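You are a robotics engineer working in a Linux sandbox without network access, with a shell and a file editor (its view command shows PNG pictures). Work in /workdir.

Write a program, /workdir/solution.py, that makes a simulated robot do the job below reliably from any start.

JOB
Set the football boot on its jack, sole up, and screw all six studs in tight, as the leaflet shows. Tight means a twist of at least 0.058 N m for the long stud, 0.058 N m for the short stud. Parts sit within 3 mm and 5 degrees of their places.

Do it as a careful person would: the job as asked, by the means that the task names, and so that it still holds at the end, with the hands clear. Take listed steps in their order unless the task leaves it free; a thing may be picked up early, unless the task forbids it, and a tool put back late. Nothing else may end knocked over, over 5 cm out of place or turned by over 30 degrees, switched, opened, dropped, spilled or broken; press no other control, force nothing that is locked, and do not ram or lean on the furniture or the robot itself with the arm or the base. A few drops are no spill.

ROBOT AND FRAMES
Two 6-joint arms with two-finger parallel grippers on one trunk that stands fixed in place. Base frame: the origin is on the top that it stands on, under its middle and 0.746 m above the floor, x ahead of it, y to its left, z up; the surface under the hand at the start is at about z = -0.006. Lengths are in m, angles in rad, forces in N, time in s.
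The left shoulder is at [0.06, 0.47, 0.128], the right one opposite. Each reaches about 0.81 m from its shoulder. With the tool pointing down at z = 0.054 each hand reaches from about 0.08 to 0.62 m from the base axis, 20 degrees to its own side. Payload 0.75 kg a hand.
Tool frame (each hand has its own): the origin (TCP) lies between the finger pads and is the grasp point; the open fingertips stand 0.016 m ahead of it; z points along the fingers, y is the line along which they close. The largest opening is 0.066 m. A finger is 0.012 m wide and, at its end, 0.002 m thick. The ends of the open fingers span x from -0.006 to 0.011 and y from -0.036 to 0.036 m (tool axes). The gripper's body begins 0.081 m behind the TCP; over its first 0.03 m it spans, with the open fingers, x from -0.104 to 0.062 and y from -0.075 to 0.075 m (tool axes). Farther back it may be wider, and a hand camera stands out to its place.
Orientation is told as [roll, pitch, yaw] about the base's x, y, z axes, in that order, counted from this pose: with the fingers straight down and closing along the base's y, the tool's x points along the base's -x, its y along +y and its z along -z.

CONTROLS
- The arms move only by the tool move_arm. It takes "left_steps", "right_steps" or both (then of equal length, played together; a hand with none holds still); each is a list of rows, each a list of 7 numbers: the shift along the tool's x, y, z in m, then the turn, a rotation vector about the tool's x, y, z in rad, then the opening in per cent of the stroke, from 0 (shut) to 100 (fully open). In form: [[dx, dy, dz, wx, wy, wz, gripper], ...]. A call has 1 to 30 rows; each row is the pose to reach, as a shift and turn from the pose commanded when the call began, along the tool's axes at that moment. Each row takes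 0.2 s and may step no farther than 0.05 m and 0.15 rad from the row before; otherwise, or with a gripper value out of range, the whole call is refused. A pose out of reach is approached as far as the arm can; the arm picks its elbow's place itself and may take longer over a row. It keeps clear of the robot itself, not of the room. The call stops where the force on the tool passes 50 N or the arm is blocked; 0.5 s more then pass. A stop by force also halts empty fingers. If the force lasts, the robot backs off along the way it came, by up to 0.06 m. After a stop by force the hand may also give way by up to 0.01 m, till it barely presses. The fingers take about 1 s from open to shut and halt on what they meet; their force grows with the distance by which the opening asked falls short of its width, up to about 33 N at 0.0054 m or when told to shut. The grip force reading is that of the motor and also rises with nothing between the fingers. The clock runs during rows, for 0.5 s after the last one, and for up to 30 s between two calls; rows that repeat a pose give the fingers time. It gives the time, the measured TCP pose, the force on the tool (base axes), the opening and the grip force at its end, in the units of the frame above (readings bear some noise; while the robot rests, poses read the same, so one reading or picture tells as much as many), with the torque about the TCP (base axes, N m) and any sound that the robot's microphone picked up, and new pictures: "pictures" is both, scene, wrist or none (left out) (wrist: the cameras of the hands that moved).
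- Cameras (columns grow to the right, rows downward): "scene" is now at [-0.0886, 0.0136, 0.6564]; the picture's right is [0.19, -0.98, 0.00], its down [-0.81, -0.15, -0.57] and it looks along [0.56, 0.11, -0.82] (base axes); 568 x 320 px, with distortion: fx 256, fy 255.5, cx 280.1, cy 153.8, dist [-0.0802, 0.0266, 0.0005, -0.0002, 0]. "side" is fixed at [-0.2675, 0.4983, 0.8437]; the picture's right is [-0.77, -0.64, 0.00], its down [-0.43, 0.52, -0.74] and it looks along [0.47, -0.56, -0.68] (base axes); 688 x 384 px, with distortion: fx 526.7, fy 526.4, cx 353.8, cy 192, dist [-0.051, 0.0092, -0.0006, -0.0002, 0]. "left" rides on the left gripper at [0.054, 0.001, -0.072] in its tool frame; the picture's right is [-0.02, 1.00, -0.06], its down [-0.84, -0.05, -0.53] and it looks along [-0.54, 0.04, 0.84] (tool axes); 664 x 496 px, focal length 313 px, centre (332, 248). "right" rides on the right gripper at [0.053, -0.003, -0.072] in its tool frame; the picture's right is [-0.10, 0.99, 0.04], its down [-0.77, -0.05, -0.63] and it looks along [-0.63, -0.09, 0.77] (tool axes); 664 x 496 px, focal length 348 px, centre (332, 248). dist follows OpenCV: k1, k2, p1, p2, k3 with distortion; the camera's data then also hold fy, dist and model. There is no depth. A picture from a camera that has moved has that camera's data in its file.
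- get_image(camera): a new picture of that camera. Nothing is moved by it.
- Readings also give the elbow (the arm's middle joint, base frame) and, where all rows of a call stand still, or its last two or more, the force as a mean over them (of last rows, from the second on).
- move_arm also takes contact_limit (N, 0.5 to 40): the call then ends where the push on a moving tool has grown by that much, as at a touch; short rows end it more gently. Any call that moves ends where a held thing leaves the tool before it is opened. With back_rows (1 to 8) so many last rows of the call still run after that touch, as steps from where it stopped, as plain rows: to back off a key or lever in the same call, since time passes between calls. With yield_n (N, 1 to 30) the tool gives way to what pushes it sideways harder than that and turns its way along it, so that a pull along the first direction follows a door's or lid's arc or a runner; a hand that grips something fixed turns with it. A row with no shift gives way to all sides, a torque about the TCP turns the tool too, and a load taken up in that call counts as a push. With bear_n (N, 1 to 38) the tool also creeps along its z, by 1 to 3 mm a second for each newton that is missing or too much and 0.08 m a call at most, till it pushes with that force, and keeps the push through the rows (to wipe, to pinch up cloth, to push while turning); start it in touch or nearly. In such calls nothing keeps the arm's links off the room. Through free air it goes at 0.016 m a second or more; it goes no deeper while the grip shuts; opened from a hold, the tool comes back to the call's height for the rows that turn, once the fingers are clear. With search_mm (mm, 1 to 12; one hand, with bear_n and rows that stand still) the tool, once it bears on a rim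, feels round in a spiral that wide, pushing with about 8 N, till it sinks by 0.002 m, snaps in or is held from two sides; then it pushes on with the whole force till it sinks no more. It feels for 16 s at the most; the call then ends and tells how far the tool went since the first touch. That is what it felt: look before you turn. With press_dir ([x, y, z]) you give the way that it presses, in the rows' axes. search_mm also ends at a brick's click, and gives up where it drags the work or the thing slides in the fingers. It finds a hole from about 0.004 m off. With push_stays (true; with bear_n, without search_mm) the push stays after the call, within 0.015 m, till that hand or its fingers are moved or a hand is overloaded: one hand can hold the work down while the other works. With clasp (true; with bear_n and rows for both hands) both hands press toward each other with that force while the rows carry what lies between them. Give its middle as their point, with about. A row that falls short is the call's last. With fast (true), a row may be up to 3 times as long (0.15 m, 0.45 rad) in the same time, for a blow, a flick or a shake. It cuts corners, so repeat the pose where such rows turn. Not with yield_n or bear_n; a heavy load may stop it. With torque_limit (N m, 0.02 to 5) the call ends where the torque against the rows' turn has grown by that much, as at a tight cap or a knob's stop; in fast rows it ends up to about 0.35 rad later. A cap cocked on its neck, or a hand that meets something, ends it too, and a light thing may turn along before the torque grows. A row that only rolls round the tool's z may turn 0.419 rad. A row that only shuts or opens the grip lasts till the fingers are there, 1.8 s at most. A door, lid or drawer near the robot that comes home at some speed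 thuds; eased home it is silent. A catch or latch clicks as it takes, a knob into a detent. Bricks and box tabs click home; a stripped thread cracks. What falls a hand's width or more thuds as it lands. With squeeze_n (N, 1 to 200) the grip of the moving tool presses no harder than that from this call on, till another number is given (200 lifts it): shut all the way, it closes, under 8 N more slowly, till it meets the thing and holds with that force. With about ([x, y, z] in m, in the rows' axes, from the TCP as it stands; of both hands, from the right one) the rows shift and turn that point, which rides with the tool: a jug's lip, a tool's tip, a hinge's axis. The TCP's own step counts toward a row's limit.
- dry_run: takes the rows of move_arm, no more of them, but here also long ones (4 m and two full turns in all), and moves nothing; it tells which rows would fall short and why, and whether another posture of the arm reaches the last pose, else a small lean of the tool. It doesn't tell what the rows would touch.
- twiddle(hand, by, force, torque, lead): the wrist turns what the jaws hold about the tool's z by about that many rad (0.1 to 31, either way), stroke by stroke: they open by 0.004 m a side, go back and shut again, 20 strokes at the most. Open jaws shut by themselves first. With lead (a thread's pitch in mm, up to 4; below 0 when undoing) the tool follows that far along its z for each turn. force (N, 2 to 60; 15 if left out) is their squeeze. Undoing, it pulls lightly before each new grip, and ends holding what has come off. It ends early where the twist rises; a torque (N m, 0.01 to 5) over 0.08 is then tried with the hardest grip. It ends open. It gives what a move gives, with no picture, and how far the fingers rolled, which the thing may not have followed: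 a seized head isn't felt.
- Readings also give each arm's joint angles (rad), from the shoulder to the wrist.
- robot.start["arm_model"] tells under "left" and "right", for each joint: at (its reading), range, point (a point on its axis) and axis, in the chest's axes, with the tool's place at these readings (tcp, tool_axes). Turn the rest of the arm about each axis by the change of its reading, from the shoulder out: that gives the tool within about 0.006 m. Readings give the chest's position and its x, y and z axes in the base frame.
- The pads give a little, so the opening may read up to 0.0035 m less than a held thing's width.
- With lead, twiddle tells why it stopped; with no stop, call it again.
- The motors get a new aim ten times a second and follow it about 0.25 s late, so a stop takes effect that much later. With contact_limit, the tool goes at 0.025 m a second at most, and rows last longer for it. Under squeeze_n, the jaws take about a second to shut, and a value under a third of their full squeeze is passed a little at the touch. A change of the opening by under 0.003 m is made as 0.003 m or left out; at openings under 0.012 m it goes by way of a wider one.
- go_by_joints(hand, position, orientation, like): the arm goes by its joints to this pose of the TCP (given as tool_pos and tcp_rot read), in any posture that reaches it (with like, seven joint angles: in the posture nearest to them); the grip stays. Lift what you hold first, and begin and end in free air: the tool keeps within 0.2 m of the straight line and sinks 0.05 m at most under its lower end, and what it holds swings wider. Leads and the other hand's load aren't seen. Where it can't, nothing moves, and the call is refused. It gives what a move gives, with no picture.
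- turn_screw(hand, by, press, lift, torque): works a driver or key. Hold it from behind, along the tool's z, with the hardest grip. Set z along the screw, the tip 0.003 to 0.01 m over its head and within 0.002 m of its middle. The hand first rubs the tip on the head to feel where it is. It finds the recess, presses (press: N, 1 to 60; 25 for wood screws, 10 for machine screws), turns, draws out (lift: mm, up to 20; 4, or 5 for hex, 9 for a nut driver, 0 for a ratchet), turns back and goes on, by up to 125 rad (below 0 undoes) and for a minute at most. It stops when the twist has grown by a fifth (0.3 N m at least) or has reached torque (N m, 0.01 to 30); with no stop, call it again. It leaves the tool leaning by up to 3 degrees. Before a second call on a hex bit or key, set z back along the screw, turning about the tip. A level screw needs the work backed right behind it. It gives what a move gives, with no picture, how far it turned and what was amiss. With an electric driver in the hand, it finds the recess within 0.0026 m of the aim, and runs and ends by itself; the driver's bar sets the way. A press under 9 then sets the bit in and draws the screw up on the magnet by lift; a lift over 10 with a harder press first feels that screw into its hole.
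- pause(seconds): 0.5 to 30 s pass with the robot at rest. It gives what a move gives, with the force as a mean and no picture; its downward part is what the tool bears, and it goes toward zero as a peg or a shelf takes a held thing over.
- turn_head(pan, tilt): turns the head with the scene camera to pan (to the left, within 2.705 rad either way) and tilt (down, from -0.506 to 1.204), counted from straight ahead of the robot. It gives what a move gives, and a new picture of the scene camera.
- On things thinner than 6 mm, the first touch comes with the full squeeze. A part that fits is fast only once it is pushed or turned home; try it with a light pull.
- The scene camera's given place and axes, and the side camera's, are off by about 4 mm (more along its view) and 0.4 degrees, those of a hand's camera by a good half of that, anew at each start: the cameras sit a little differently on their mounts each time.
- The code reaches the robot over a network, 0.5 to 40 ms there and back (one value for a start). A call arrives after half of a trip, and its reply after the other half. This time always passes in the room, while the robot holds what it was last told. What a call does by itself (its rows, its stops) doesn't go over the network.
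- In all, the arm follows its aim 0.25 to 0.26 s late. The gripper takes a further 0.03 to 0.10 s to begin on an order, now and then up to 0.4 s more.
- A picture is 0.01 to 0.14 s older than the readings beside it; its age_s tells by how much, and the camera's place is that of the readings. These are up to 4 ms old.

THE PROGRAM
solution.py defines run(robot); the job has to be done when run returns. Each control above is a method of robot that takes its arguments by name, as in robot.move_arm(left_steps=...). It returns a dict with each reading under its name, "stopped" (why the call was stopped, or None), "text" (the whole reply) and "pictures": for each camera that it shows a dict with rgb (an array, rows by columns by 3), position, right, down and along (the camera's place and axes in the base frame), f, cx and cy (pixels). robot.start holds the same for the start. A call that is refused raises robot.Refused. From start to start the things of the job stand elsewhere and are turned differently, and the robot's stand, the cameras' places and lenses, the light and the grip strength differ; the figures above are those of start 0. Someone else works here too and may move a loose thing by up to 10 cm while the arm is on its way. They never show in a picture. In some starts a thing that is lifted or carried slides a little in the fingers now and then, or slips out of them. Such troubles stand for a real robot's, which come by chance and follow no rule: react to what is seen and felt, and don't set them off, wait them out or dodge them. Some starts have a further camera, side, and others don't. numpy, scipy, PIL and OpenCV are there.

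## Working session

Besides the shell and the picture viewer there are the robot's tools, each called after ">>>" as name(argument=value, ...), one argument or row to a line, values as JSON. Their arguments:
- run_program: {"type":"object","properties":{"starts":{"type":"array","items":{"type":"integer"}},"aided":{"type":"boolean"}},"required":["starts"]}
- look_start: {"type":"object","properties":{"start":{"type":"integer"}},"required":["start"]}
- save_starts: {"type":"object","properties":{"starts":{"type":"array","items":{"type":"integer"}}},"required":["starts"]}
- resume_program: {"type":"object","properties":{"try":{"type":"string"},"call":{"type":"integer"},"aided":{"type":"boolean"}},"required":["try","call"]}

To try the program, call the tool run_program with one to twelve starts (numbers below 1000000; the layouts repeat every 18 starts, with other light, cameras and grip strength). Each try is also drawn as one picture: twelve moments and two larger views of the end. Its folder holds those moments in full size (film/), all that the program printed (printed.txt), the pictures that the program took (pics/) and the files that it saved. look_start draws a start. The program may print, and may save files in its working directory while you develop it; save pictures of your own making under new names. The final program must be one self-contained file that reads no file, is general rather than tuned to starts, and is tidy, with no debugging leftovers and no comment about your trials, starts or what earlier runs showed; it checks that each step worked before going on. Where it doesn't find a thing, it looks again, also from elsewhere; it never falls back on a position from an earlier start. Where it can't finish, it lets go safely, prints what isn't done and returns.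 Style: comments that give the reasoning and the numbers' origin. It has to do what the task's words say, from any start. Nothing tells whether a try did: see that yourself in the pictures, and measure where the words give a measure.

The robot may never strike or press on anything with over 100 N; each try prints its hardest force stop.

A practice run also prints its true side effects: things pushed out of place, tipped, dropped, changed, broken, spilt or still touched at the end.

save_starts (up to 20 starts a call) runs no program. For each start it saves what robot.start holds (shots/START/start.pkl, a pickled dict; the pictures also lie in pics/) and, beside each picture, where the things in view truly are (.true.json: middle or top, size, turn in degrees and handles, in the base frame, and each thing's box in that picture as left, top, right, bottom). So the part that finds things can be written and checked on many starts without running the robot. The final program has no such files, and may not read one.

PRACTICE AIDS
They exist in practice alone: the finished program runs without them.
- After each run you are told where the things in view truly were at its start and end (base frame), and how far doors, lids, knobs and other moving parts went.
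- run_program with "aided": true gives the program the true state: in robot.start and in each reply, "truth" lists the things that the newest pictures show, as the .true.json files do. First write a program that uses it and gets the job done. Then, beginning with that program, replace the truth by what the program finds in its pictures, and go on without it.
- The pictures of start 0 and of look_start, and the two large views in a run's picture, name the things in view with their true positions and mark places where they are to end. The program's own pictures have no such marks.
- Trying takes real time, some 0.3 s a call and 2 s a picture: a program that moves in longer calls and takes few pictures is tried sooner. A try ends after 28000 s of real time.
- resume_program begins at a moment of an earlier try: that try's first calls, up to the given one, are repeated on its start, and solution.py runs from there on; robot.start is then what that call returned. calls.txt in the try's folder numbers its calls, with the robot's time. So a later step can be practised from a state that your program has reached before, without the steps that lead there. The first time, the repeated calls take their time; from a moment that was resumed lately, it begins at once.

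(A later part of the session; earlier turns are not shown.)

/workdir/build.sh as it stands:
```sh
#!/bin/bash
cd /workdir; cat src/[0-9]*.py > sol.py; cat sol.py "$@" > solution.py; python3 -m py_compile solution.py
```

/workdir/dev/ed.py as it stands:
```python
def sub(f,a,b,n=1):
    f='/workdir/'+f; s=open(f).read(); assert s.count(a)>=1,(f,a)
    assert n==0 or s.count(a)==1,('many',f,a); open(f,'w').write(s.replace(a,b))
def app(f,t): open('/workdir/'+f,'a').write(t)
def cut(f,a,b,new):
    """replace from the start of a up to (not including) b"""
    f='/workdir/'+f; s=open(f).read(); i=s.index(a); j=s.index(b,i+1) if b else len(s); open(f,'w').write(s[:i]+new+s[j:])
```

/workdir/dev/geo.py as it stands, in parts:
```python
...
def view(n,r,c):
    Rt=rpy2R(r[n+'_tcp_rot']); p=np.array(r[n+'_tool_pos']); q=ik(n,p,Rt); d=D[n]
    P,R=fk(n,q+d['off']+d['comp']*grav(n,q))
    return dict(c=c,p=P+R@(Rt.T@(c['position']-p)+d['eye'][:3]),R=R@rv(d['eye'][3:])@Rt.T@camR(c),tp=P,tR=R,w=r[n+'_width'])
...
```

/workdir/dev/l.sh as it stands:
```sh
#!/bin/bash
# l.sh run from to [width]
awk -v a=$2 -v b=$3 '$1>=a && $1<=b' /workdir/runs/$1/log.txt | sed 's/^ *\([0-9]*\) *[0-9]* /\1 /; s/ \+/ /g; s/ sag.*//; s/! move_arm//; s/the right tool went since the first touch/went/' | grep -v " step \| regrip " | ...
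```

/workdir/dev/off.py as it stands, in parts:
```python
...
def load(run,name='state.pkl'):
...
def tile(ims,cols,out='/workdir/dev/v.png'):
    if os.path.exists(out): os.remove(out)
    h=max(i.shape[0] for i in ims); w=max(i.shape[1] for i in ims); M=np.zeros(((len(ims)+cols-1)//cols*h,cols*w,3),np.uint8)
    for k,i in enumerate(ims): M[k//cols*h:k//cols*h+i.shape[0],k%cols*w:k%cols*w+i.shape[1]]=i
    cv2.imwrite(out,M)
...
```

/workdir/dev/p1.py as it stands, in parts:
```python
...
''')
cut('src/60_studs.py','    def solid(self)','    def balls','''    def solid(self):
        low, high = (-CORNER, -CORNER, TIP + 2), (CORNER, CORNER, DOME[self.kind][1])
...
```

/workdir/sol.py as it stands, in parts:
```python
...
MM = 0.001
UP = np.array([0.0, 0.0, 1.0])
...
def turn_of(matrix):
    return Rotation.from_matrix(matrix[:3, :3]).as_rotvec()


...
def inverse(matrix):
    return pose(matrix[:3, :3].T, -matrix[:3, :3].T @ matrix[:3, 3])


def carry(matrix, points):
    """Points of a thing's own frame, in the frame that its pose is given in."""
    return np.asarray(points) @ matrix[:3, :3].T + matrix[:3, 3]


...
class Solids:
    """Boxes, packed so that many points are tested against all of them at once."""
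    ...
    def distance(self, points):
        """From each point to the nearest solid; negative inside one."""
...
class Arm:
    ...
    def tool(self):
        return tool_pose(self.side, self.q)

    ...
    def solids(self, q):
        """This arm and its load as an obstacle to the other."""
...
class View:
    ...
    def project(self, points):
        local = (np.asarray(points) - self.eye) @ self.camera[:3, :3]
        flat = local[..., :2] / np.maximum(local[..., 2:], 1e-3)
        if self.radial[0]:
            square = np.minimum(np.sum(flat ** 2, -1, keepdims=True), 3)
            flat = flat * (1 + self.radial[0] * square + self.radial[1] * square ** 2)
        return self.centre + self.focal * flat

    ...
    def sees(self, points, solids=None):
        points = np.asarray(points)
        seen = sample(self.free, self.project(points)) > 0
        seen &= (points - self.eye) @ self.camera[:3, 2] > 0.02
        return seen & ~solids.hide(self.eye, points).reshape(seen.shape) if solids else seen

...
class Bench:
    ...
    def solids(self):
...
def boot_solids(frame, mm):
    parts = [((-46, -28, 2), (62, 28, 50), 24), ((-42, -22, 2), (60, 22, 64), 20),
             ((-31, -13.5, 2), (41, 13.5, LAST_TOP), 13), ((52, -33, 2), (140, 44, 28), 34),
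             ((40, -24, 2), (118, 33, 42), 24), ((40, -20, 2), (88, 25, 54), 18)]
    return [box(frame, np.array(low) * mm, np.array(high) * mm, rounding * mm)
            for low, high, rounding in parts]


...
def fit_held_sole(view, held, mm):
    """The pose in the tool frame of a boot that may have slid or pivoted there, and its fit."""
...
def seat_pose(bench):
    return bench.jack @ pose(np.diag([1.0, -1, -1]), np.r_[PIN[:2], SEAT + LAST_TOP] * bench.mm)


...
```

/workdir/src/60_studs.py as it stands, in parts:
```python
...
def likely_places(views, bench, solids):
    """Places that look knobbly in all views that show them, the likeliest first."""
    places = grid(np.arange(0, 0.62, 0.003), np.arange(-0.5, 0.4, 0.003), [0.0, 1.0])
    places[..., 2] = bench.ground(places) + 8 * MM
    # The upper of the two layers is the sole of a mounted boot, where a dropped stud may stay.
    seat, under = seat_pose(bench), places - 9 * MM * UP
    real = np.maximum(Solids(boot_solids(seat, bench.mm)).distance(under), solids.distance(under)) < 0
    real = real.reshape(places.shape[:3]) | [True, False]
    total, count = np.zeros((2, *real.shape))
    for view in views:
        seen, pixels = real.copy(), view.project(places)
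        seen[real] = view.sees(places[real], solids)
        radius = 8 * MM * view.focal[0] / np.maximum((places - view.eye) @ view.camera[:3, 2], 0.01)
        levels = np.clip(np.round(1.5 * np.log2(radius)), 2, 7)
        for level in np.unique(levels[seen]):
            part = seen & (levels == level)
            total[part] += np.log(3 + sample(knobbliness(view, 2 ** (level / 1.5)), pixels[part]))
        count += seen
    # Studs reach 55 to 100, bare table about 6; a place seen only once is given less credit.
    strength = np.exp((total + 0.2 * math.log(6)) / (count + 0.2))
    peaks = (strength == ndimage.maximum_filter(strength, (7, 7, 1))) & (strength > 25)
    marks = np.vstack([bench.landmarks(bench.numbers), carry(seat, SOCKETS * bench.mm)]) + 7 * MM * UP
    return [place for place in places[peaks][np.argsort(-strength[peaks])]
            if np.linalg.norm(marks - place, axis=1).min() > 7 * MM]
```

```bash
cd /workdir && cat src/30_view.py; cat runs/032_start52/log.txt | cut -c1-200; ls runs/032_start52/pics | tail -4; cat runs/032_start52/pics/$(ls runs/032_start52/pics | grep json | grep -v true | tail -1) | head -c 800
```

```text
# ---------------------------------------------------------------- pictures

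def sample(image, pixels):
    """The image between its pixels, 0 outside it. A pixel's middle lies at + 0.5."""
    flat = np.clip(pixels, -9, 9999).astype(np.float32).reshape(-1, 2) - 0.5
    count = len(flat)
    flat = np.pad(flat, ((0, 512 - count % 512), (0, 0))).reshape(-1, 512, 2)
    values = cv2.remap(image, flat, None, cv2.INTER_LINEAR)
    return values.reshape(-1, *image.shape[2:])[:count].reshape(pixels.shape[:-1] + image.shape[2:])


def blur(image, sigma):
    return cv2.GaussianBlur(image.astype(np.float32), (0, 0), sigma)


def is_blue(rgb):
    red, green, blue = np.moveaxis(rgb.astype(np.float32), -1, 0)
    return (blue > 1.55 * red + 10) & (blue > 1.22 * green + 5)


class View:
    """A picture with its camera. A hand camera's place follows the arm's known errors."""

    def __init__(self, picture, arm=None):
        self.rgb, self.arm = np.ascontiguousarray(picture["rgb"], np.uint8), arm
        self.focal = np.array([picture["f"], picture.get("fy", picture["f"])])
        self.centre = np.array([picture["cx"], picture["cy"]])
        self.radial = picture.get("dist", (0, 0))[:2]       # the other terms are under 0.2 px
        axes = axes_from(picture["along"], picture["right"])
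        self.camera = pose(axes, picture["position"])
        self.edge_maps = {}
        self.free = np.ones(self.rgb.shape[:2], np.uint8)   # 0 where the fingers are
        if arm:
            self.q_read, self.width = arm.q_read, arm.width
            self.bracket = inverse(arm.as_read) @ self.camera
            self.place(arm.errors)
            for sign in (1, -1):
                self.mask(carry(self.tool, finger_points(self.width, sign)))
            self.free = cv2.erode(self.free, np.ones((7, 7), np.uint8), borderValue=0)

    def place(self, errors):
        self.tool = tool_pose(self.arm.side, self.q_read + Arm.joint_error(self.q_read, errors))
        self.camera = self.tool @ pose(cv2.Rodrigues(errors[11:14])[0] @ self.bracket[:3, :3],
                                       errors[8:11] + self.bracket[:3, 3])

    def mask(self, points):
        """Disregard the part of the picture that these points span."""
        pixels = np.clip(self.project(points), -3000, 3000)
        cv2.fillConvexPoly(self.free, cv2.convexHull(pixels.astype(np.int32)), 0)

    @property
    def eye(self):
        return self.camera[:3, 3]

    def project(self, points):
        local = (np.asarray(points) - self.eye) @ self.camera[:3, :3]
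        flat = local[..., :2] / np.maximum(local[..., 2:], 1e-3)
        if self.radial[0]:
            square = np.minimum(np.sum(flat ** 2, -1, keepdims=True), 3)
            flat = flat * (1 + self.radial[0] * square + self.radial[1] * square ** 2)
        return self.centre + self.focal * flat

    def ray(self, pixels):
        flat = bent = (np.asarray(pixels) - self.centre) / self.focal
        for _ in range(5):
            square = np.sum(flat ** 2, -1, keepdims=True)
            flat = bent / (1 + self.radial[0] * square + self.radial[1] * square ** 2)
        return unit(np.concatenate([flat, np.ones_like(square)], -1)) @ self.camera[:3, :3].T

    def on_level(self, pixels, height):
        ray = self.ray(pixels)
        return self.eye + ray * (height - self.eye[2]) / np.minimum(ray[..., 2:], -1e-3)

    def pixels_per_m(self, point):
        return self.focal[0] / max((point - self.eye) @ self.camera[:3, 2], 0.01)

    def sees(self, points, solids=None):
        points = np.asarray(points)
        seen = sample(self.free, self.project(points)) > 0
        seen &= (points - self.eye) @ self.camera[:3, 2] > 0.02
        return seen & ~solids.hide(self.eye, points).reshape(seen.shape) if solids else seen

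    def colours(self, points):
        return sample(self.rgb, self.project(points))

    def edge_map(self, sigma):
        """Colour edges as vectors at twice their normal's angle, 0 to 1 long.

        Each is measured against the strongest edge close by, so a faint outline counts
        nearly as much as a glint, and grain (some 2 grey levels a pixel) hardly at all.
        """
        if sigma not in self.edge_maps:
            smooth = blur(16 * np.sqrt(self.rgb.astype(np.float32)), sigma)
            dx, dy = (cv2.Scharr(smooth, -1, *way) / 32 for way in ((1, 0), (0, 1)))
            xx, yy, xy = (dx * dx).sum(2), (dy * dy).sum(2), (dx * dy).sum(2)
            size = np.sqrt(xx + yy) + 1e-6
            near = cv2.dilate(size, np.ones((2 * round(2 * sigma) + 1,) * 2, np.uint8))
            weight = 1 / (size * (near + 3.5 / sigma))
            self.edge_maps[sigma] = np.dstack([(xx - yy) * weight, 2 * xy * weight])
        return self.edge_maps[sigma]

    def edge_match(self, poses, points, ways, sigma):
        """For each pose and model edge point, -1 to 1: how well an edge runs along it there."""
        axes, at = poses[:, :3, :3].transpose(0, 2, 1), poses[:, None, :3, 3]
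        pixels = self.project(points @ axes + at)
        way = unit(self.project((points + 0.2 * MM * ways) @ axes + at) - pixels)
        found = sample(self.edge_map(sigma), pixels)
        return (found[..., 0] * (way[..., 1] ** 2 - way[..., 0] ** 2)
                - found[..., 1] * 2 * way[..., 0] * way[..., 1])

    def spots(self, darkness, radii, least):
        """The middles of round spots in an image of darkness, the plainest first."""
        layers = []
        for radius in radii:
            smooth = blur(darkness, radius * 0.7)
            xx, yy, xy = (cv2.Sobel(smooth, -1, *way) / 4 for way in ((2, 0), (0, 2), (1, 1)))
            # The smaller curvature: large on a spot, but not along a line or an edge.
            layers.append((-(xx + yy) / 2 - np.hypot((xx - yy) / 2, xy)) * radius ** 2)
        strength = np.max(layers, 0) * self.free
        peak = (strength == cv2.dilate(strength, np.ones((9, 9), np.uint8))) & (strength > least)
        rows, columns = np.nonzero(peak)
        order = np.argsort(-strength[rows, columns])[:60]
        return np.column_stack([columns, rows])[order] + 0.5


def outline(corners, spacing, closed=True):
    """Evenly spaced points along a line through these corners, and its direction at each."""
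    corners = np.array(corners, float)
    if closed:
        corners = np.vstack([corners, corners[:1]])
    sides = np.diff(corners, axis=0)
    ends = np.r_[0, np.cumsum(np.linalg.norm(sides, axis=1))]
    count = max(2, round(ends[-1] / spacing))
    marks = (np.arange(count) + 0.5) * ends[-1] / count
    side = np.searchsorted(ends, marks) - 1
    ways = unit(sides[side])
    return corners[side] + ways * (marks - ends[side])[:, None], ways


def ring(radius, height=0.0, corners=36, phase=0.0):
    angles = phase + np.arange(corners) * 2 * math.pi / corners
    return np.column_stack([radius * np.cos(angles), radius * np.sin(angles),
                            np.full(corners, height)])


def joined(outlines):
    return tuple(np.vstack(part) for part in zip(*outlines))


def find_shape(view, frame, edges, reach):
    """The pixel of a small shape's origin, sought this many pixels round its expected place.

    Gives the pixel and how well the shape fits there (0 to 1).
    """
    points, ways = edges
    across = view.camera[:3, :2].T / view.pixels_per_m(frame[:3, 3])

    def score(offsets, sigma=0.8):
        poses = np.tile(frame, (len(offsets), 1, 1))
        poses[:, :3, 3] += offsets @ across
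        return view.edge_match(poses, points, ways, sigma).mean(1)

    steps = np.arange(-reach, reach + 0.1, 1.0)
    offsets = grid(steps, steps).reshape(-1, 2)
    best, fit = climb(score, offsets[np.argmax(score(offsets))], [0.5, 0.5], 4, 40)
    return view.project(frame[:3, 3] + best @ across), fit


def match_pattern(view, points, spots, reach, within):
    """Pair known points with spots, allowing for a camera that points off by `reach` rad.

    Two pairs fix a shift, turn and small zoom of the picture; the one that brings most points
    to `within` pixels of a spot wins. Gives {index of the point: pixel}.
    """
    as_complex = np.array([1, 1j])
    expected, found = view.project(points) @ as_complex, spots @ as_complex
    near = [np.nonzero(np.abs(found - pixel) < reach * view.focal[0])[0] for pixel in expected]
    best, pairs = 0, {}
    for i, j in itertools.combinations(range(len(points)), 2):
        for a, b in itertools.product(near[i], near[j]):
            zoom = (found[b] - found[a]) / (expected[j] - expected[i])
            if abs(zoom - 1) > 1.3 * reach:
                continue
            gaps = np.abs((found[a] + zoom * (expected - expected[i]))[:, None] - found)
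            value = (np.clip(1.5 - 0.5 * gaps.min(1) / within, 0, None) @ (gaps.min(1) < within)
                     - abs(found[a] - expected[i]) / view.focal[0])
            if value > best:
                best = value
                pairs = {k: spots[row.argmin()] for k, row in enumerate(gaps) if row.min() < within}
    return pairs


def crossing(views, points):
    """Where the lines of sight to these points, one in each view, come nearest together."""
    across = [np.eye(3) - np.outer(*[unit(point - view.eye)] * 2)
              for view, point in zip(views, points)]
    return np.linalg.solve(sum(across), sum(part @ point for part, point in zip(across, points)))


  33   74 inspect 15 short 1.462 [278.48  87.84  13.8 ] est y163 t89 | truth ('short', [0.276, 0.085, 0.014], 164.0, 90) 0.292
  35   80 inspect 16 short 1.403 [424.44 128.45   4.36] est y-68 t89 | truth ('short', [0.421, 0.127, 0.005], -69.0, 90) 0.371
  38   89 inspect 17 short 1.570 [ 439.16 -135.97    4.36] est y-118 t89 | truth ('short', [0.434, -0.138, 0.005], -119.0, 90) 0.589
049_right.json
049_right.png
052_right.json
052_right.png
{"position": [0.168, -0.0735, 0.1447], "right": [-0.1273, 0.97, -0.2072], "down": [0.9593, 0.1735, 0.2227], "along": [0.252, -0.1704, -0.9526], "f": 347.0, "cx": 332.0, "cy": 248.0, "age_s": 0.02}
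```

View /workdir/runs/032_start52/v018.png

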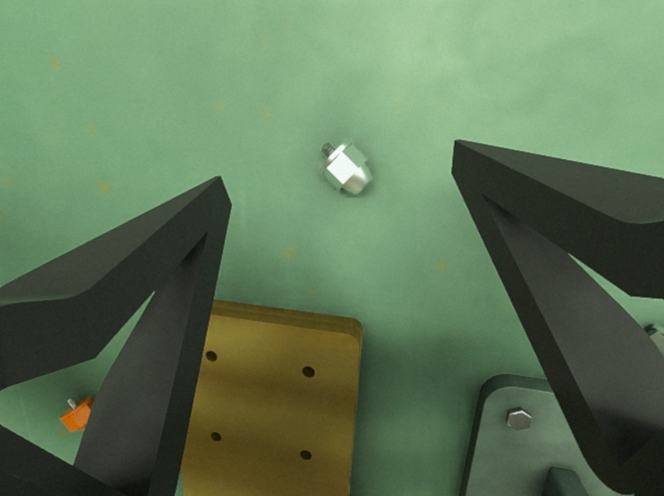

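```bash
cd /workdir
cd dev && python3 - <<'E'
from ed import *
cut('src/60_studs.py','    seat, under = seat_pose(bench)','    total, count','''    seat = seat_pose(bench)
    mounted = Solids(boot_solids(seat, bench.mm))
    real = np.array([np.maximum(mounted.distance(row), solids.distance(row)) < 0
                     for row in places - 9 * MM * UP]).reshape(places.shape[:3]) | [True, False]
''')
sub('src/60_studs.py','''        seen, pixels = real.copy(), view.project(places)
        seen[real] = view.sees(places[real], solids)
''','''        seen, pixels = real & [view.sees(row, solids) for row in places], view.project(places)
''')
E
cd .. && ./build.sh && cd dev && python3 t44.py; ./l.sh 032_start57 660 760 190
```

```text
208.944
0.32859301567077637 39.673005 27
249.548
661 readings 0.204 0.058 0.129 5.721
668 socket 66 0.727 [ 0.2 0.05 -0.25]
668 socket 67 0.635 [-1.12 -0.27 -0.22]
668 standing 66 0.549 0.525 [ 0.07 -0.15 4.14] gap -1.130 0.009 est y95 t0 | truth ('short', [0.279, -0.115, 0.108], 66.0, 0)
668 TIGHT short 3 5.721
668 checkpoint 668 next stud
668 plan right 4 slant 55.000
672 pick 68 right long 1.086 [ 0.4 -0.25 -0.25] 1.223 est y-90 t89 | truth ('long ', [0.343, -0.284, 0.004], -90.0, 90)
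678 gripped [-0.33 0.61 0.12] 0.015
682 in hand 69 0.233 0.262 [-0.04 0.48 6.26] est y102 t7 | truth ('long ', [0.255, -0.022, 0.169], 147.0, 11)
682 so 0.233 0.236 [0.5 0.44 0. ] [0. 0. 0.31]
682 TROUBLE the long stud sits badly in the fingers
692 inspect 70 long 1.198 [218.09 39.05 2.11] est y-179 t89 | truth ('long ', [0.215, 0.04, 0.004], -89.0, 90) 0.513
692 plan right 4 slant 55.000
695 pick 71 right long 1.039 [-1.11 -0.19 -1.13] 1.138 est y-179 t89 | truth ('long ', [0.215, 0.04, 0.004], -89.0, 90)
698 gripped [ 0.02 -0.13 0. ] 0.015
702 in hand 72 0.381 0.385 [-0.88 -1.04 0.44] est y91 t0 | truth ('long ', [0.24, -0.033, 0.137], 117.0, 0)
702 so 0.381 0.385 [-0.9 -1.04 0.03] [-0. 0. 0.07]
702 socket 72 0.755 [ 2.06 -0.48 0.08]
710 down [0.48 0.08 1.13] [0.16 1.06 2.93] w13.0 g33 F[-3.2 -0.3 8.5] T[-0.21 0.04 -0.12]
712 in hand 73 0.304 0.323 [ 0.15 -3.38 6.88] est y56 t1 | truth ('long ', [0.271, -0.032, 0.116], 74.0, 2)
712 so 0.304 0.293 [ 0.2 -2.94 0.01] [ 0. -0. -0.37]
712 socket 73 0.649 [1.64 0.4 0.64]
712 caught? [-2.46 0.57 2.58] [-1.11 -0.23 -3.43]
716 in hand 74 0.286 0.357 [ 0.77 -0. 6.36] est y48 t0 | truth ('long ', [0.271, -0.034, 0.119], 73.0, 4)
716 so 0.357 0.365 [ 0.77 -0. 6.36] [-0. 0. -0.07]
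716 socket 74 0.612 [ 7.1 -1.29 -2.26]
716 pulled 2.750 [ 1.07 -1.63 3. ]
719 in hand 75 0.223 0.252 [-1.08 2.14 8.56] est y54 t0 | truth ('long ', [0.235, -0.028, 0.135], 81.0, 22)
719 so 0.223 0.216 [-0.79 3.06 -0.02] [-0. 0. -0.14]
719 TROUBLE the long stud sits badly in the fingers
721  ['stopped in row 16 (right hand): the held thing left the tool; the commanded pose is now the measured one'] ('right', [0.213, 0.0074, 0.1273], [1.583, 0.545, 0.0, 1.388, -0.937, 1.41, 
721 TROUBLE the right arm was stopped in row 16 (right hand): the held thing left the tool; the commanded pose is now the measured one
723 plan right 4 slant 55.000
726 pick 76 right long 1.079 [-0.19 -0.45 -0.46] 1.148 est y-149 t89 | truth ('long ', [0.118, -0.109, 0.004], -150.0, 90)
729 gripped [-0.11 0.25 -0.1 ] 0.015
733 in hand 77 0.370 0.363 [ 0.42 -0.06 1.16] est y141 t0 | truth ('long ', [0.237, -0.03, 0.135], 177.0, 0)
733 so 0.370 0.332 [ 0.45 -0.06 -0.06] [0. 0. 0.95]
733 socket 77 0.052 [-2.24 -0.37 1.35]
733 TROUBLE the sole is not to be seen where it should be
734 TROUBLE there is no free place to lay a stud
735 TROUBLE there is no free place to lay a stud
736 TROUBLE there is no free place to lay a stud
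737 TROUBLE there is no free place to lay a stud
738 TROUBLE there is no free place to lay a stud
739 TROUBLE there is no free place to lay a stud
740 TROUBLE there is no free place to lay a stud
741 TROUBLE there is no free place to lay a stud
742 TROUBLE there is no free place to lay a stud
743 TROUBLE there is no free place to lay a stud
```

```bash
cd /workdir/dev && ./l.sh 032_start61 60 400 170 | head -90
```

```text
69 inspect 22 short 1.448 [170.48 164.46 -0.95] est y-149 t89 | truth ('short', [0.173, 0.168, 0.001], -150.0, 90) 0.444
73 pick 23 right short 1.383 [-0.05 -0.39 -0.15] 1.380 est y62 t89 | truth ('short', [0.47, -0.179, 0.001], 62.0, 90)
80 gripped [ 0.96 0.38 -0.14] 0.015
90 inspect 24 short 1.441 [ 441.28 -211.39 -0.95] est y-59 t89 | truth ('short', [0.441, -0.208, 0.001], -60.0, 90) 0.480
93 pick 25 right long 1.443 [ 0.56 -0.08 0.47] 1.341 est y-67 t89 | truth ('long ', [0.265, -0.012, 0.001], -67.0, 90)
97 gripped [ 0.78 -0.05 0.17] 0.021
106 inspect 26 long 1.264 [169.94 -58.75 -0.95] est y-59 t89 | truth ('long ', [0.17, -0.057, 0.001], -60.0, 90) 0.477
106 checkpoint 106 cleared
109 boot 0.946 0.008 [0. 0. 1.]
111 boot close 0.897 [0.41 0.03 0. ] [0. 0. 1.]
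115 grasped w24.1 g30 F[ 2.3 -1.4 0.1] T[0.01 0.23 0.02]
121 passing [4.78 1.32 1.44] [ 0.01 -0.06 -0.01]
124 nearer 0.567 [-0.57 -0.25 -0.44]
132 held 0.291 [-0.51 -0.18 -0.19] [0. 0. 0.]
135 held 0.333 [ 4.24 -0.16 4.32] [-0.04 -0.52 -0.01]
137 held 0.341 [-1.46 -0.26 4.68] [-0.01 -0. -0.03]
143  ['right hand out of reach, approached as far as the arm can: row 2, 3, 4, 5 (row 2: the arm is stretched; short ', 'went: [0.0, 0.0, 0.0]']
144 held 0.383 [-5.05 0.05 -0.04] [0. 0.34 0.01]
144 searched [54.38 10.1 -8.44] [ 4.02 37.13 10.12]
146 held 0.374 [ 1.36 -0.06 -0.07] [ 0.02 -0.14 -0.02]
147  ['right hand out of reach, approached as far as the arm can: row 3 (row 3: the arm is stretched; short by 0.009 '] ('right', [0.3102, 0.0468, 0.1072], [1.131, 1.038,
148 held 0.379 [ 0.64 0.39 -0.47] [-0. 0.02 -0. ]
154  ['went: [-0.0009, 0.006, -0.0005]']
155 held 0.317 [-4.96 -0.39 0.3 ] [-0.01 0.51 0.04]
155 searched [26.13 29.72 4.97] [29.15 9.42 15.28]
157 held 0.391 [4.12 0.23 1.07] [ 0.01 -0.27 -0.01]
159 held 0.393 [-0.41 -0.21 0.23] [-0.01 -0.01 -0. ]
165  ['went: [-0.0022, -0.0046, -0.0021]']
166 held 0.381 [1.95 0.33 1.52] [ 0.02 -0.18 0. ]
166 searched [ -9.43 -4.76 -19.78] [-4.09 1.42 -5.15]
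168 held 0.352 [3.1 0.2 0.13] [ 0. -0.13 -0. ]
169  ['right hand out of reach, approached as far as the arm can: row 3 (row 3: the arm is stretched; short by 0.007 '] ('right', [0.3151, 0.0756, 0.1112], [1.112, 1.044,
170 held 0.338 [ 0.31 -0.23 0.67] [-0.01 -0.09 -0.02]
176  ['right hand out of reach, approached as far as the arm can: row 5 (row 5: the arm is stretched; short by 0.0 m ', 'went: [-0.0011, 0.0024, -0.0107]']
177 held 0.391 [-7.66 -0.44 0.67] [-0.01 0.51 0.01]
177 searched [55.28 11.33 -0.4 ] [ 5.5 28.07 10.71]
179 held 0.385 [ 2.1 0.35 -0. ] [ 0.02 -0.16 -0.01]
181 held 0.400 [-0.15 0.26 0.64] [-0.01 -0.02 0. ]
187  ['went: [0.0028, -0.004, -0.001]']
188 held 0.370 [ 2.92 -0.35 -0.07] [-0. -0.15 0.01]
188 searched [ -7.29 -5.69 -19.72] [-2.79 -1.21 -0.41]
190 held 0.376 [-0.08 -0.08 0.26] [-0.01 -0. -0. ]
192 held 0.365 [ 0.65 0.08 -0.04] [ 0.01 -0.05 0. ]
198  ['right hand out of reach, approached as far as the arm can: row 4, 5 (row 4: the arm is stretched; short by 0.0', 'went: [-0.0002, -0.0011, 0.0008]']
199 held 0.345 [ 1.46 -0.03 0.46] [ 0.01 -0.12 -0.01]
199 searched [ 1.29 -0.65 -16.37] [-1.62 9.29 5.08]
200  ['right hand out of reach, approached as far as the arm can: row 2 (row 2: the arm is stretched; short by 0.01 m'] ('right', [0.3154, 0.0769, 0.1098], [1.117, 1.059,
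201 held 0.346 [0.26 0.36 0.14] [-0. -0.01 -0. ]
203 held 0.387 [-4.98 -0.14 -0.47] [-0.04 0.15 -0.05]
209  ['went: [-0.0015, 0.0043, -0.0014]']
210 held 0.392 [-2.66 -0.2 -2.39] [0.03 0.35 0.06]
210 searched [13.09 29.41 9.07] [36. 4.81 21.69]
211 TROUBLE the boot does not go onto the pin
213 held 0.393 [2.85 0. 2.01] [-0. -0.24 -0. ]
215 held 0.131 [7.86 0.12 5.37] [-0.09 -0.99 -0.06]
217 held 0.093 [ 4.06 1.49 -4.18] [ 0.09 -0.52 0.06]
223  ['right hand out of reach, approached as far as the arm can: row 5 (row 5: the arm is stretched; short by 0.0 m ', 'went: [-0.0014, 0.0017, -0.0019]']
224 held 0.099 [3.78 0.77 1.81] [-0.08 -0.69 0.07]
224 searched [ -4.22 2.34 -20.73] [ 1.82 -3.48 -4.45]
226 held 0.131 [ 5.1 -0.06 8.87] [-0.05 -0.84 0.03]
228 held 0.098 [3.97 1.26 1.23] [-0.06 -0.64 0.08]
234  ['went: [0.0047, -0.0009, -0.0003]']
235 held 0.167 [8.73 1.25 6.33] [ 0.07 -0.83 0.05]
235 searched [ -3.08 -2.78 -20.8 ] [ 3.51 -3.4 -2.56]
237 held 0.098 [6.68 0.1 2.4 ] [-0.01 -0.74 -0.04]
239 held 0.092 [ 0.08 -1.06 6.54] [ 0.14 -0.21 0.17]
245  ['went: [-0.0039, -0.0003, -0.0011]']
246 held 0.080 [ 2.31 1.5 -2.83] [-0.07 -0.28 0.12]
246 searched [ -2.49 6.8 -18.76] [ 2.36 -3.21 -1.06]
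248 held 0.134 [12.02 -0.84 5.88] [-0.07 -0.77 -0.08]
250 held 0.087 [ 1.23 -1.24 7.1 ] [ 0.18 -0.3 0.11]
256  ['went: [0.0022, -0.0025, 0.0006]']
257 held 0.085 [ 4.52 -1. 6.96] [-0. -0.56 0.03]
257 searched [ 3.89 -2.15 -21.55] [ 1.25 -2.56 -2.83]
259 held 0.083 [-2.46 -0.18 2.25] [-0.11 -0.3 0.21]
261 held 0.084 [ 4.61 -0.63 7.9 ] [ 0.01 -0.6 0.05]
265  ['went: [-0.0069, 0.0015, -0.0036]']
266 held 0.094 [5.32 0.1 3.99] [-0. -0.53 -0.06]
266 searched [ -4.9 11.08 -15.67] [ 0.15 0.38 -0.65]
268 held 0.121 [ 7.57 -0.64 3.3 ] [-0.04 -0.66 -0.08]
270 held 0.112 [ 3.09 -0.95 12.22] [0.03 0.1 0.24]
276  ['went: [-0.0061, -0.0028, -0.002]']
277 held 0.151 [8.51 2.11 0.74] [ 0.13 -0.74 0.07]
277 searched [ -3.83 4.45 -15.58] [0.14 0.39 1.5 ]
279 held 0.108 [ 6.25 -0.22 3.58] [-0. -0.66 -0.02]
281 held 0.128 [ 6.53 -0.64 2.35] [-0.07 -0.76 -0.08]
287  ['went: [-0.0042, 0.0008, -0.0001]']
288 held 0.207 [ 5.11 -0.17 2.27] [ 0.01 -0.8 -0.03]
288 searched [-43.14 2.64 -44.59] [ 0.92 1.14 -0.92]
289 TROUBLE the boot does not go onto the pin
```

```bash
cd /workdir && sed -n 1,75p src/50_boot.py; for d in runs/02[67]_* runs/03[02]_*; do echo -n "${d##*/} "; grep -m1 grasped $d/log.txt | awk '{printf "%s ", $5}'; grep -E " held " $d/log.txt | head -3 | sed 's/.*\] *\[//; s/\]//' | awk '{printf "%s ", $2}'; echo " n=$(grep -c searched $d/log.txt)"; done | column -c 160
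```

```text
# ----------------------------------------------------------------- the boot
# Its frame: under the last's pin hole, on the plane that it stands on; x toward the toe.

# Cuts across the blue upper: x, y of the middle, half width, top.
UPPER = np.array([(-44, 0, 5, 40), (-40, 0, 14, 54), (-30, 0, 24, 60), (-15, 0, 27.5, 61),
                  (0, 0, 27.5, 61), (18, 0, 27, 62), (36, 0, 27, 63), (55, 1.5, 30, 59),
                  (75, 4, 35, 50), (95, 5.5, 37, 42), (112, 6.5, 34.5, 36), (126, 7, 27, 29),
                  (135, 7, 18, 20), (139, 7, 7, 13)])
WELT, LAST_TOP = 9.0, 80.0
# The mouths of the threaded inserts: four in the forefoot, then two in the heel.
SOCKETS = np.array([(x, y + side * apart, 0) for x, y, apart in
                    ((107.9, 6.1, 20.65), (62.7, 2.35, 20.65), (-18.2, 0, 17.1)) for side in (1, -1)])
INSERT, BOSS = 4.1, 9.6         # radii of the brass and of the raised ring round it
# The sole's outline, 2 mm back from the bosses.
SOLE = np.array([(x, y, 2) for x, y in (
    (-45.1, -6.6), (-43.1, -14), (-39.3, -20.4), (-33.4, -25.1), (-26.3, -27.8), (-2.2, -28.3),
    (18.1, -26.8), (36.9, -26.8), (50.6, -27.8), (72.3, -32.1), (86.2, -33), (93.8, -32.7),
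    (106.3, -30.1), (114, -27.6), (123.4, -22.7), (129.5, -17.7), (133.7, -12), (138.4, -1.5),
    (138.5, 14.1), (136.2, 21.5), (132.9, 27.9), (128.3, 33.3), (122.9, 37.2), (117.6, 39.7),
    (110, 41.5), (98.8, 42.3), (89.5, 42), (82, 40.8), (69.6, 37.6), (49.3, 30.6), (30.7, 27.4),
    (21.9, 26.8), (5.6, 28.1), (-25.5, 28.2), (-33.4, 25.3), (-39.3, 20.4), (-43, 14.3), (-45, 6.6))])


def stadium(back, front, radius, heights):
    return np.vstack([ring(radius, z, 12) + [x, 0, 0] for z in heights
                      for x in (back + radius, front - radius)])


def boot_pieces():
    """The boot as convex pieces of 48 points each: those of sole, upper, and collar with last."""
    angles = np.linspace(0, math.pi, 24)
    reach = (np.abs(np.cos(angles)) ** 2.8 + np.sin(angles) ** 2.8) ** (-1 / 2.8)   # a squarish arch
    x, middle, half, top = UPPER.T[:, :, None]
    layers = []
    for height in (2 + 0 * top, top):
        cuts = np.stack([x + 0 * angles, middle + half * reach * np.cos(angles),
                         WELT + (height - WELT) * reach * np.sin(angles)], -1)
        layers.append(np.hstack([cuts[:-1], cuts[1:]]))
    return *layers, np.array([stadium(-36, 46, 19, (60, 63)), stadium(-30, 40, 13, (62, LAST_TOP))])


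PIECES = boot_pieces()


def boot_solids(frame, mm):
    parts = [((-46, -28, 2), (62, 28, 50), 24), ((-42, -22, 2), (60, 22, 64), 20),
             ((-31, -13.5, 2), (41, 13.5, LAST_TOP), 13), ((52, -33, 2), (140, 44, 28), 34),
             ((40, -24, 2), (118, 33, 42), 24), ((40, -20, 2), (88, 25, 54), 18)]
    return [box(frame, np.array(low) * mm, np.array(high) * mm, rounding * mm)
            for low, high, rounding in parts]


def boot_balls(mm):
    points = np.vstack([SOLE[::2], PIECES[1][::2, 27::4].reshape(-1, 3), PIECES[2][1, 24::2]])
    return np.column_stack([points, np.full(len(points), 3)]) * mm


def blue_patch(view, bench):
    """The largest blue patch on the table, with the gaps that the laces leave closed."""
    blue = is_blue(blur(view.rgb, 0.7)).astype(np.uint8) * view.free
    rows, columns = np.nonzero(blue)
    places = view.on_level(np.column_stack([columns, rows]), bench.table + 0.02)
    blue[rows, columns] = np.all(np.abs(places[:, :2] - [0.3, 0]) < [0.35, 0.5], 1)
    if bench.leaflet is not None:       # it has pictures of the boot
        blue[rows, columns] &= ~Solids(bench.sheet()).hide(view.eye, places)
    labels, _ = ndimage.label(cv2.dilate(blue, np.ones((7, 7))))
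    blue *= labels == 1 + np.argmax(np.bincount(labels.ravel(), blue.ravel(), 2)[1:])
    size = 3 + 2 * int(blue.sum() ** 0.5 / 40)
    return cv2.morphologyEx(blue, cv2.MORPH_CLOSE, np.ones((size, size)))


def blue_overlap(view, patch, boot, mm):
    """0 to 1: how well the blue of a boot at this pose would cover the patch."""
    eye = carry(inverse(boot), view.eye)[2] / mm
    order = (0, 1, 2) if eye > 62 else (0, 2, 1) if eye > WELT else (2, 1, 0)    # far to nearbash: column: command not found
```

```bash
cd /workdir/dev && cat > t45.py <<'E'
from off import *
w,V,S=load('032_start61')
ims=[]
for v in V:
    if v.call in (132,135,137,144,146,159):
        t=[t for t in v.truth if 'boot' in t['name']]
        print(v.no,v.call,t and (t[0]['centre'],t[0]['yaw'],t[0]['tilt']),v.tool[:3,2],v.tool[:3,0],(v.tool@v.held)[:3,0], v.width)
        ims.append(cv2.resize(v.rgb[...,::-1],None,fx=.5,fy=.5))
print(w.bench.jack); print(V[30].held if V[30].held is not None else V[31].held)
tile(ims,3)
E
python3 t45.py
```

```text
31 132 ([0.171, -0.01, 0.147], 158.0, 91) [0.74 0.68 0.01] [-0.68  0.74 -0.02] [-0.93  0.37 -0.02] 0.0505
32 135 ([0.315, 0.07, 0.087], -81.0, 29) [-0.07  0.42 -0.91] [ 0.13 -0.9  -0.42] [ 0.14 -0.99  0.01] 0.0505
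33 137 ([0.314, 0.021, 0.08], -81.0, 2) [ 0.07 -0.02 -1.  ] [ 0.11 -0.99  0.03] [ 0.13 -0.99 -0.04] 0.0505
34 144 ([0.311, 0.015, 0.081], -85.0, 19) [ 0.07 -0.05 -1.  ] [ 0.09 -0.99  0.06] [ 0.13 -0.99 -0.01] 0.0505
35 146 ([0.311, 0.011, 0.084], -83.0, 12) [ 0.06 -0.07 -1.  ] [ 0.09 -0.99  0.07] [ 0.1  -0.94  0.34] 0.0505
39 159 ([0.304, 0.064, 0.074], -80.0, 2) [-0.05  0.35 -0.93] [ 0.15 -0.92 -0.36] [ 0.17 -0.99  0.02] 0.0505
[[ 0.14  0.99  0.    0.32]
 [-0.99  0.14  0.    0.06]
 [ 0.    0.    1.   -0.01]
 [ 0.    0.    0.    1.  ]]
[[ 0.9  -0.01  0.43 -0.02]
 [ 0.    1.    0.01 -0.  ]
 [-0.43 -0.    0.9  -0.01]
 [ 0.    0.    0.    1.  ]]
```

View /workdir/dev/v.png

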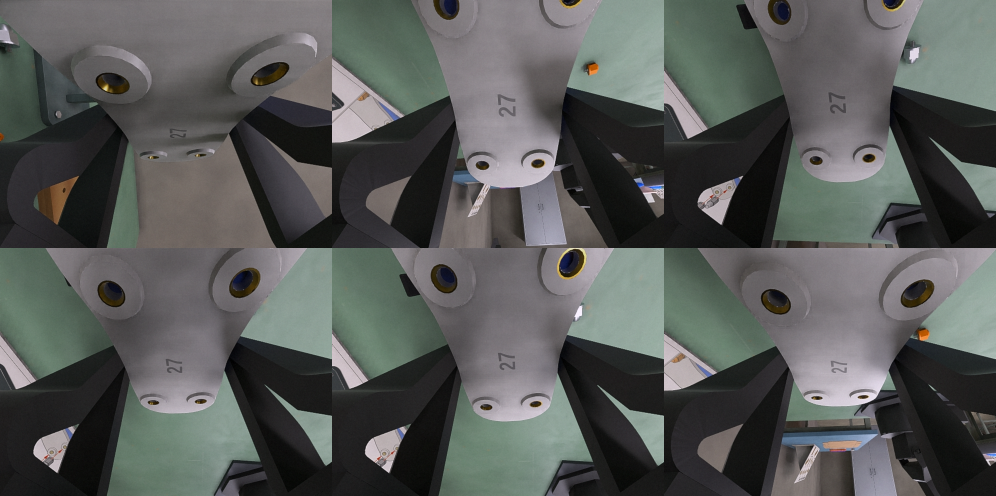

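```bash
cd /workdir && for d in runs/03[02]_*; do echo -n "${d##*/} "; grep -m1 grasped $d/log.txt | awk '{printf "%s ", $5}'; grep -E " held |searched" $d/log.txt | head -14 | sed 's/.*searched.*/|/; s/.*\] *\[//; s/\]//' | awk '{printf "%s ", ($1=="|")?"|":$2}'; echo " n=$(grep -c searched $d/log.txt)"; done; for d in runs/03[02]_*; do grep -h searched $d/log.txt | head -3| sed "s/^ *[0-9]* *[0-9]* searched/${d##*t}/; s/ \+/ /g"; done; sed -n '/^def fit_held_sole/,/^def /p' src/50_boot.py
```

```text
030_start36 -0. -0.01 -0. 0.04 |  n=1
030_start37 -0. -0.01 -0. -0.1 | -0.01 0. 0.03 |  n=2
030_start38 275 275 -0. 370 370  n=0
030_start39 0. -0.03 -0. 0. |  n=1
030_start40 0. -0. 0. 0.06 |  n=1
030_start41 0. -0.08 -0. -0.17 | -0. 0. -0.06 | -0.01 -0.01 0.31 | 0.  n=4
030_start44 0.01 -0.1 0. 383 -0. |  n=1
030_start45 -0.01 -0. -0. 0.01 |  n=1
030_start46 0. -0.21 -0. 0.05 |  n=1
030_start47 0. -0. -0. 0.03 |  n=1
030_start50 0. -0. 0. -0.15 | 0. 0. 0.17 | -0. 0. -0.13 | 0.  n=4
030_start51 0. -0.01 -0. -0.13 | -0. 0. 0.02 |  n=2
032_start52  n=0
032_start53 g33 -0. -0. -0. 0.05 |  n=1
032_start54 g33 -0. -0. -0. -0.18 | -0. -0. -0.19 | 0. -0.02 -0.01 |  n=3
032_start55 g33 -0.01 -0. 0. -0.11 | -0. 0. -0.11 | -0. 0. 0.04 |  n=3
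032_start56 g33 -0. -0. -0. 0.04 |  n=1
032_start57 g32 -0. -0.07 -0. -0.03 | 1123 1123  n=1
032_start58  n=0
032_start59 g33 0.01 -0.27 -0.04 -0.04 | -0. 0.01 0.08 | 0.06 -0.04 467 0.02 |  n=3
032_start60 g33 -0. -0. -0. 444 -0.01 |  n=1
032_start61 g30 0. -0.52 -0. 0.34 | -0.14 0.02 0.51 | -0.27 -0.01 -0.18 | -0.13  n=14
032_start62  n=0
032_start63 g33 0. -0. -0. -0.16 | -0. -0. 0.03 |  n=2
36 [ 0.24 3.02 -1.82] [0.25 0.13 1.06]
37 [-18.39 -7.45 -20.76] [ 0.67 -0.76 1.34]
37 [-1.71 -0.78 -1.06] [-1.51 0.05 0.65]
39 [-1.45 -1.55 -0.78] [ 0.34 -0.65 -0.74]
40 [-0.17 -1.33 -0.74] [0.63 0.06 1.1 ]
41 [-15.99 -1.87 -23.2 ] [-0.24 -1.34 -2.74]
41 [ 13.54 6.48 -18.64] [ 1.63 18.95 3.26]
41 [51.76 19.18 -2.52] [ 3.68 29.49 1.79]
44 [ 1.4 0.11 -4.49] [-0.45 0.31 -0.71]
45 [-0.57 -0.48 0.05] [0.56 0.01 0.94]
46 [-0.48 -0.13 -1.79] [0.08 0.42 4.71]
47 [-0.63 -1.9 1.22] [0.2 0.94 0.34]
50 [-14.88 1.58 -20.7 ] [ 0.46 -0.36 1.02]
50 [-7.06 41.8 -6.65] [ 4.74 -1.93 2.51]
50 [-18.69 -0.07 -21.4 ] [-0.27 0.8 1.15]
51 [ -4.5 -1.99 -20.11] [-0.77 -0.87 1.21]
51 [ 0.01 -0.44 -2. ] [0.91 0.27 1.48]
53 [ 0.42 -0.94 -1.56] [ 0.47 -0.11 0.8 ]
54 [ -7.42 -4.97 -20.87] [-0.12 1.78 -1.28]
54 [ -9.46 -1.82 -21.17] [-0.13 0.09 0.03]
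54 [-1.08 -0.77 -1.32] [-0.05 0.33 0.21]
55 [-12.33 -5.52 -17.78] [-0.75 -0.87 -1. ]
55 [-18.5 -4.16 -19.14] [0.07 0.77 0.58]
55 [-0.68 -0.23 0.65] [-0.23 0.48 -1. ]
56 [ 0.44 1.05 -1.86] [ 0.38 -0.08 1.38]
57 [-0.25 -1.14 1.15] [-0.27 0.98 1.19]
59 [ 24.57 9.62 -17.46] [ 3.61 26.24 6.39]
59 [ 33.06 12.74 -13.78] [ 8.01 28.06 3.54]
59 [ 0.01 -0.02 -1.04] [ 0.74 9.21 12.1 ]
60 [-1.25 -0.61 -0.25] [-0.11 0.53 0.38]
61 [54.38 10.1 -8.44] [ 4.02 37.13 10.12]
61 [26.13 29.72 4.97] [29.15 9.42 15.28]
61 [ -9.43 -4.76 -19.78] [-4.09 1.42 -5.15]
63 [-16.34 -8.7 -20.6 ] [-0.32 -0.32 -0.87]
63 [ 0.53 0.5 -0.82] [ 0.3 -0.77 5.04]
def fit_held_sole(view, held, mm):
    """The pose in the tool frame of a boot that may have slid or pivoted there, and its fit."""
    pads = shift(0.008 * UP)
    points, ways = sole_edges(carry(inverse(view.tool @ held), view.eye) / mm)
    edges = carry(inverse(pads) @ held, points * mm), ways @ held[:3, :3].T
    spread = np.array([2 * MM, 0.7 * MM, 2 * MM, 0.035, 0.05, 0.035])

    def close_in(best):
        for sigma, share in ((5, 1), (2.5, 0.4), (1.2, 0.15)):
            best, fit = climb(lambda rows: view.edge_match(varied(view.tool @ pads, rows), *edges,
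                                                           sigma).mean(1), best, share * spread, 10, 150)
        return best, fit

    best, fit = max((close_in(pivot * np.eye(6)[4]) for pivot in np.linspace(-0.4, 0.4, 11)),
                    key=itemgetter(1))
    return varied(pads, best[None])[0] @ inverse(pads) @ held, fit
```

```bash
cd /workdir && grep -h "first touch" runs/032_start5[3-7]/log.txt runs/032_start63/log.txt | cut -c1-260 | head -12; grep -n "^PIN\|^SEAT\|PIN =\|SEAT =" src/*; cd dev; cat > t46.py <<'E'
from off import *
for r in ('030_start37','030_start50','030_start51','032_start54','032_start55','032_start63'):
    w,V,S=load(r); seat=seat_pose(w.bench)
    for v,n in zip(V,V[1:]):
        if any(x[0]=='searched' for x in v.note):
            t=[t for t in v.truth if 'boot' in t['name']]
            h=n.held if n.held is not None else fit_held_sole(v,v.held,w.bench.mm)[0]
            b=inverse(seat)@v.tool@h
            print(r,v.call,t and (t[0]['yaw'],t[0]['tilt']),turn_of(b),carry(b,80*w.bench.mm*UP)*1e3-[0,0,80*w.bench.mm*1e3],'hand',v.tool[:3,2]@seat[:3,:3])
E
python3 t46.py
```

```text
 140  363    ! move_arm ['the right tool went since the first touch: [-0.0011, -0.001, -0.0008]']
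 121  310    ! move_arm ['the right tool went since the first touch: [0.0024, -0.0056, -0.0042]']
 132  354    ! move_arm ['the right tool went since the first touch: [0.001, -0.0051, -0.0042]']
 142  411    ! move_arm ['right hand out of reach, approached as far as the arm can: row 5 (row 5: the arm is stretched; short by 0.0 m ', 'the right tool went since the first touch: [0.0006, 0.0007, 0.0003]']
 152  389    ! move_arm ['the right tool went since the first touch: [0.0034, -0.0009, -0.0003]']
 162  436    ! move_arm ['the right tool went since the first touch: [-0.0014, 0.0064, 0.0007]']
 170  481    ! move_arm ['the right tool went since the first touch: [0.0, -0.0015, -0.0002]']
 129  334    ! move_arm ['the right tool went since the first touch: [-0.0011, -0.0009, -0.0001]']
 179  425    ! move_arm ['the right tool went since the first touch: [-0.0011, 0.0012, -0.0008]']
 128  320    ! move_arm ['the right tool went since the first touch: [0.0012, 0.004, -0.002]']
 139  377    ! move_arm ['the right tool went since the first touch: [-0.0016, -0.0016, 0.0007]']
src/40_bench.py:9:PIN = np.array([-46.7, 1.0, 48.3])                  # the pin's tip
src/40_bench.py:10:SEAT = 31.0                                         # height of the shoulder under the pin
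030_start37 179 (-90.0, 9) [ 0.01 -0.17  0.  ] [-18.39  -6.98 -20.76] hand [-0.48 -0.02  0.88]
030_start37 190 (-89.0, 0) [ 0.01 -0.01 -0.02] [-1.72 -0.25 -1.05] hand [-0.36 -0.01  0.93]
030_start50 164 (-93.0, 11) [ 0.02 -0.18 -0.04] [-14.88   2.07 -20.7 ] hand [-0.01 -0.03  1.  ]
030_start50 175 (-94.0, 8) [-0.02  0.14 -0.02] [-7.06 42.3  -6.65] hand [ 0.13 -0.01  0.99]
030_start50 184 (-92.0, 11) [ 0.03 -0.18 -0.04] [-18.69   0.43 -21.4 ] hand [-0.05 -0.05  1.  ]
030_start50 191 (-95.0, 2) [ 0.02  0.01 -0.01] [-0.68 -2.66 -0.66] hand [ 0.13 -0.04  0.99]
030_start51 160 (-80.0, 9) [ 0.02 -0.16 -0.01] [ -4.5   -1.5  -20.11] hand [-0.16 -0.01  0.99]
030_start51 168 (-78.0, 3) [ 0.03  0.01 -0.07] [ 0.02  0.05 -2.  ] hand [-0.02 -0.02  1.  ]
032_start54 122 (-77.0, 11) [ 0.02 -0.21  0.02] [ -7.42  -4.97 -20.87] hand [-0.01 -0.04  1.  ]
032_start54 133 (-76.0, 12) [ 0.01 -0.22 -0.01] [ -9.46  -1.82 -21.17] hand [ 0.17 -0.03  0.99]
032_start54 143 (-77.0, 0) [-0.02 -0.   -0.  ] [-1.08 -0.8  -1.32] hand [ 0.41 -0.02  0.91]
032_start55 153 (-91.0, 9) [ 0.01 -0.15  0.01] [-12.33  -5.52 -17.78] hand [-0.46 -0.02  0.89]
032_start55 163 (-94.0, 10) [ 0.03 -0.16  0.08] [-18.5   -4.16 -19.14] hand [-0.37 -0.06  0.93]
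032_start55 171 (-89.0, 1) [ 0.01  0.   -0.02] [-0.69 -0.25  0.65] hand [-0.25 -0.02  0.97]
032_start63 129 (-80.0, 11) [ 0.04 -0.19  0.07] [-16.34  -8.7  -20.6 ] hand [-0.03 -0.03  1.  ]
032_start63 140 (-75.0, 2) [ 0.03 -0.   -0.01] [ 0.54  0.46 -0.82] hand [ 0.12 -0.03  0.99]
```

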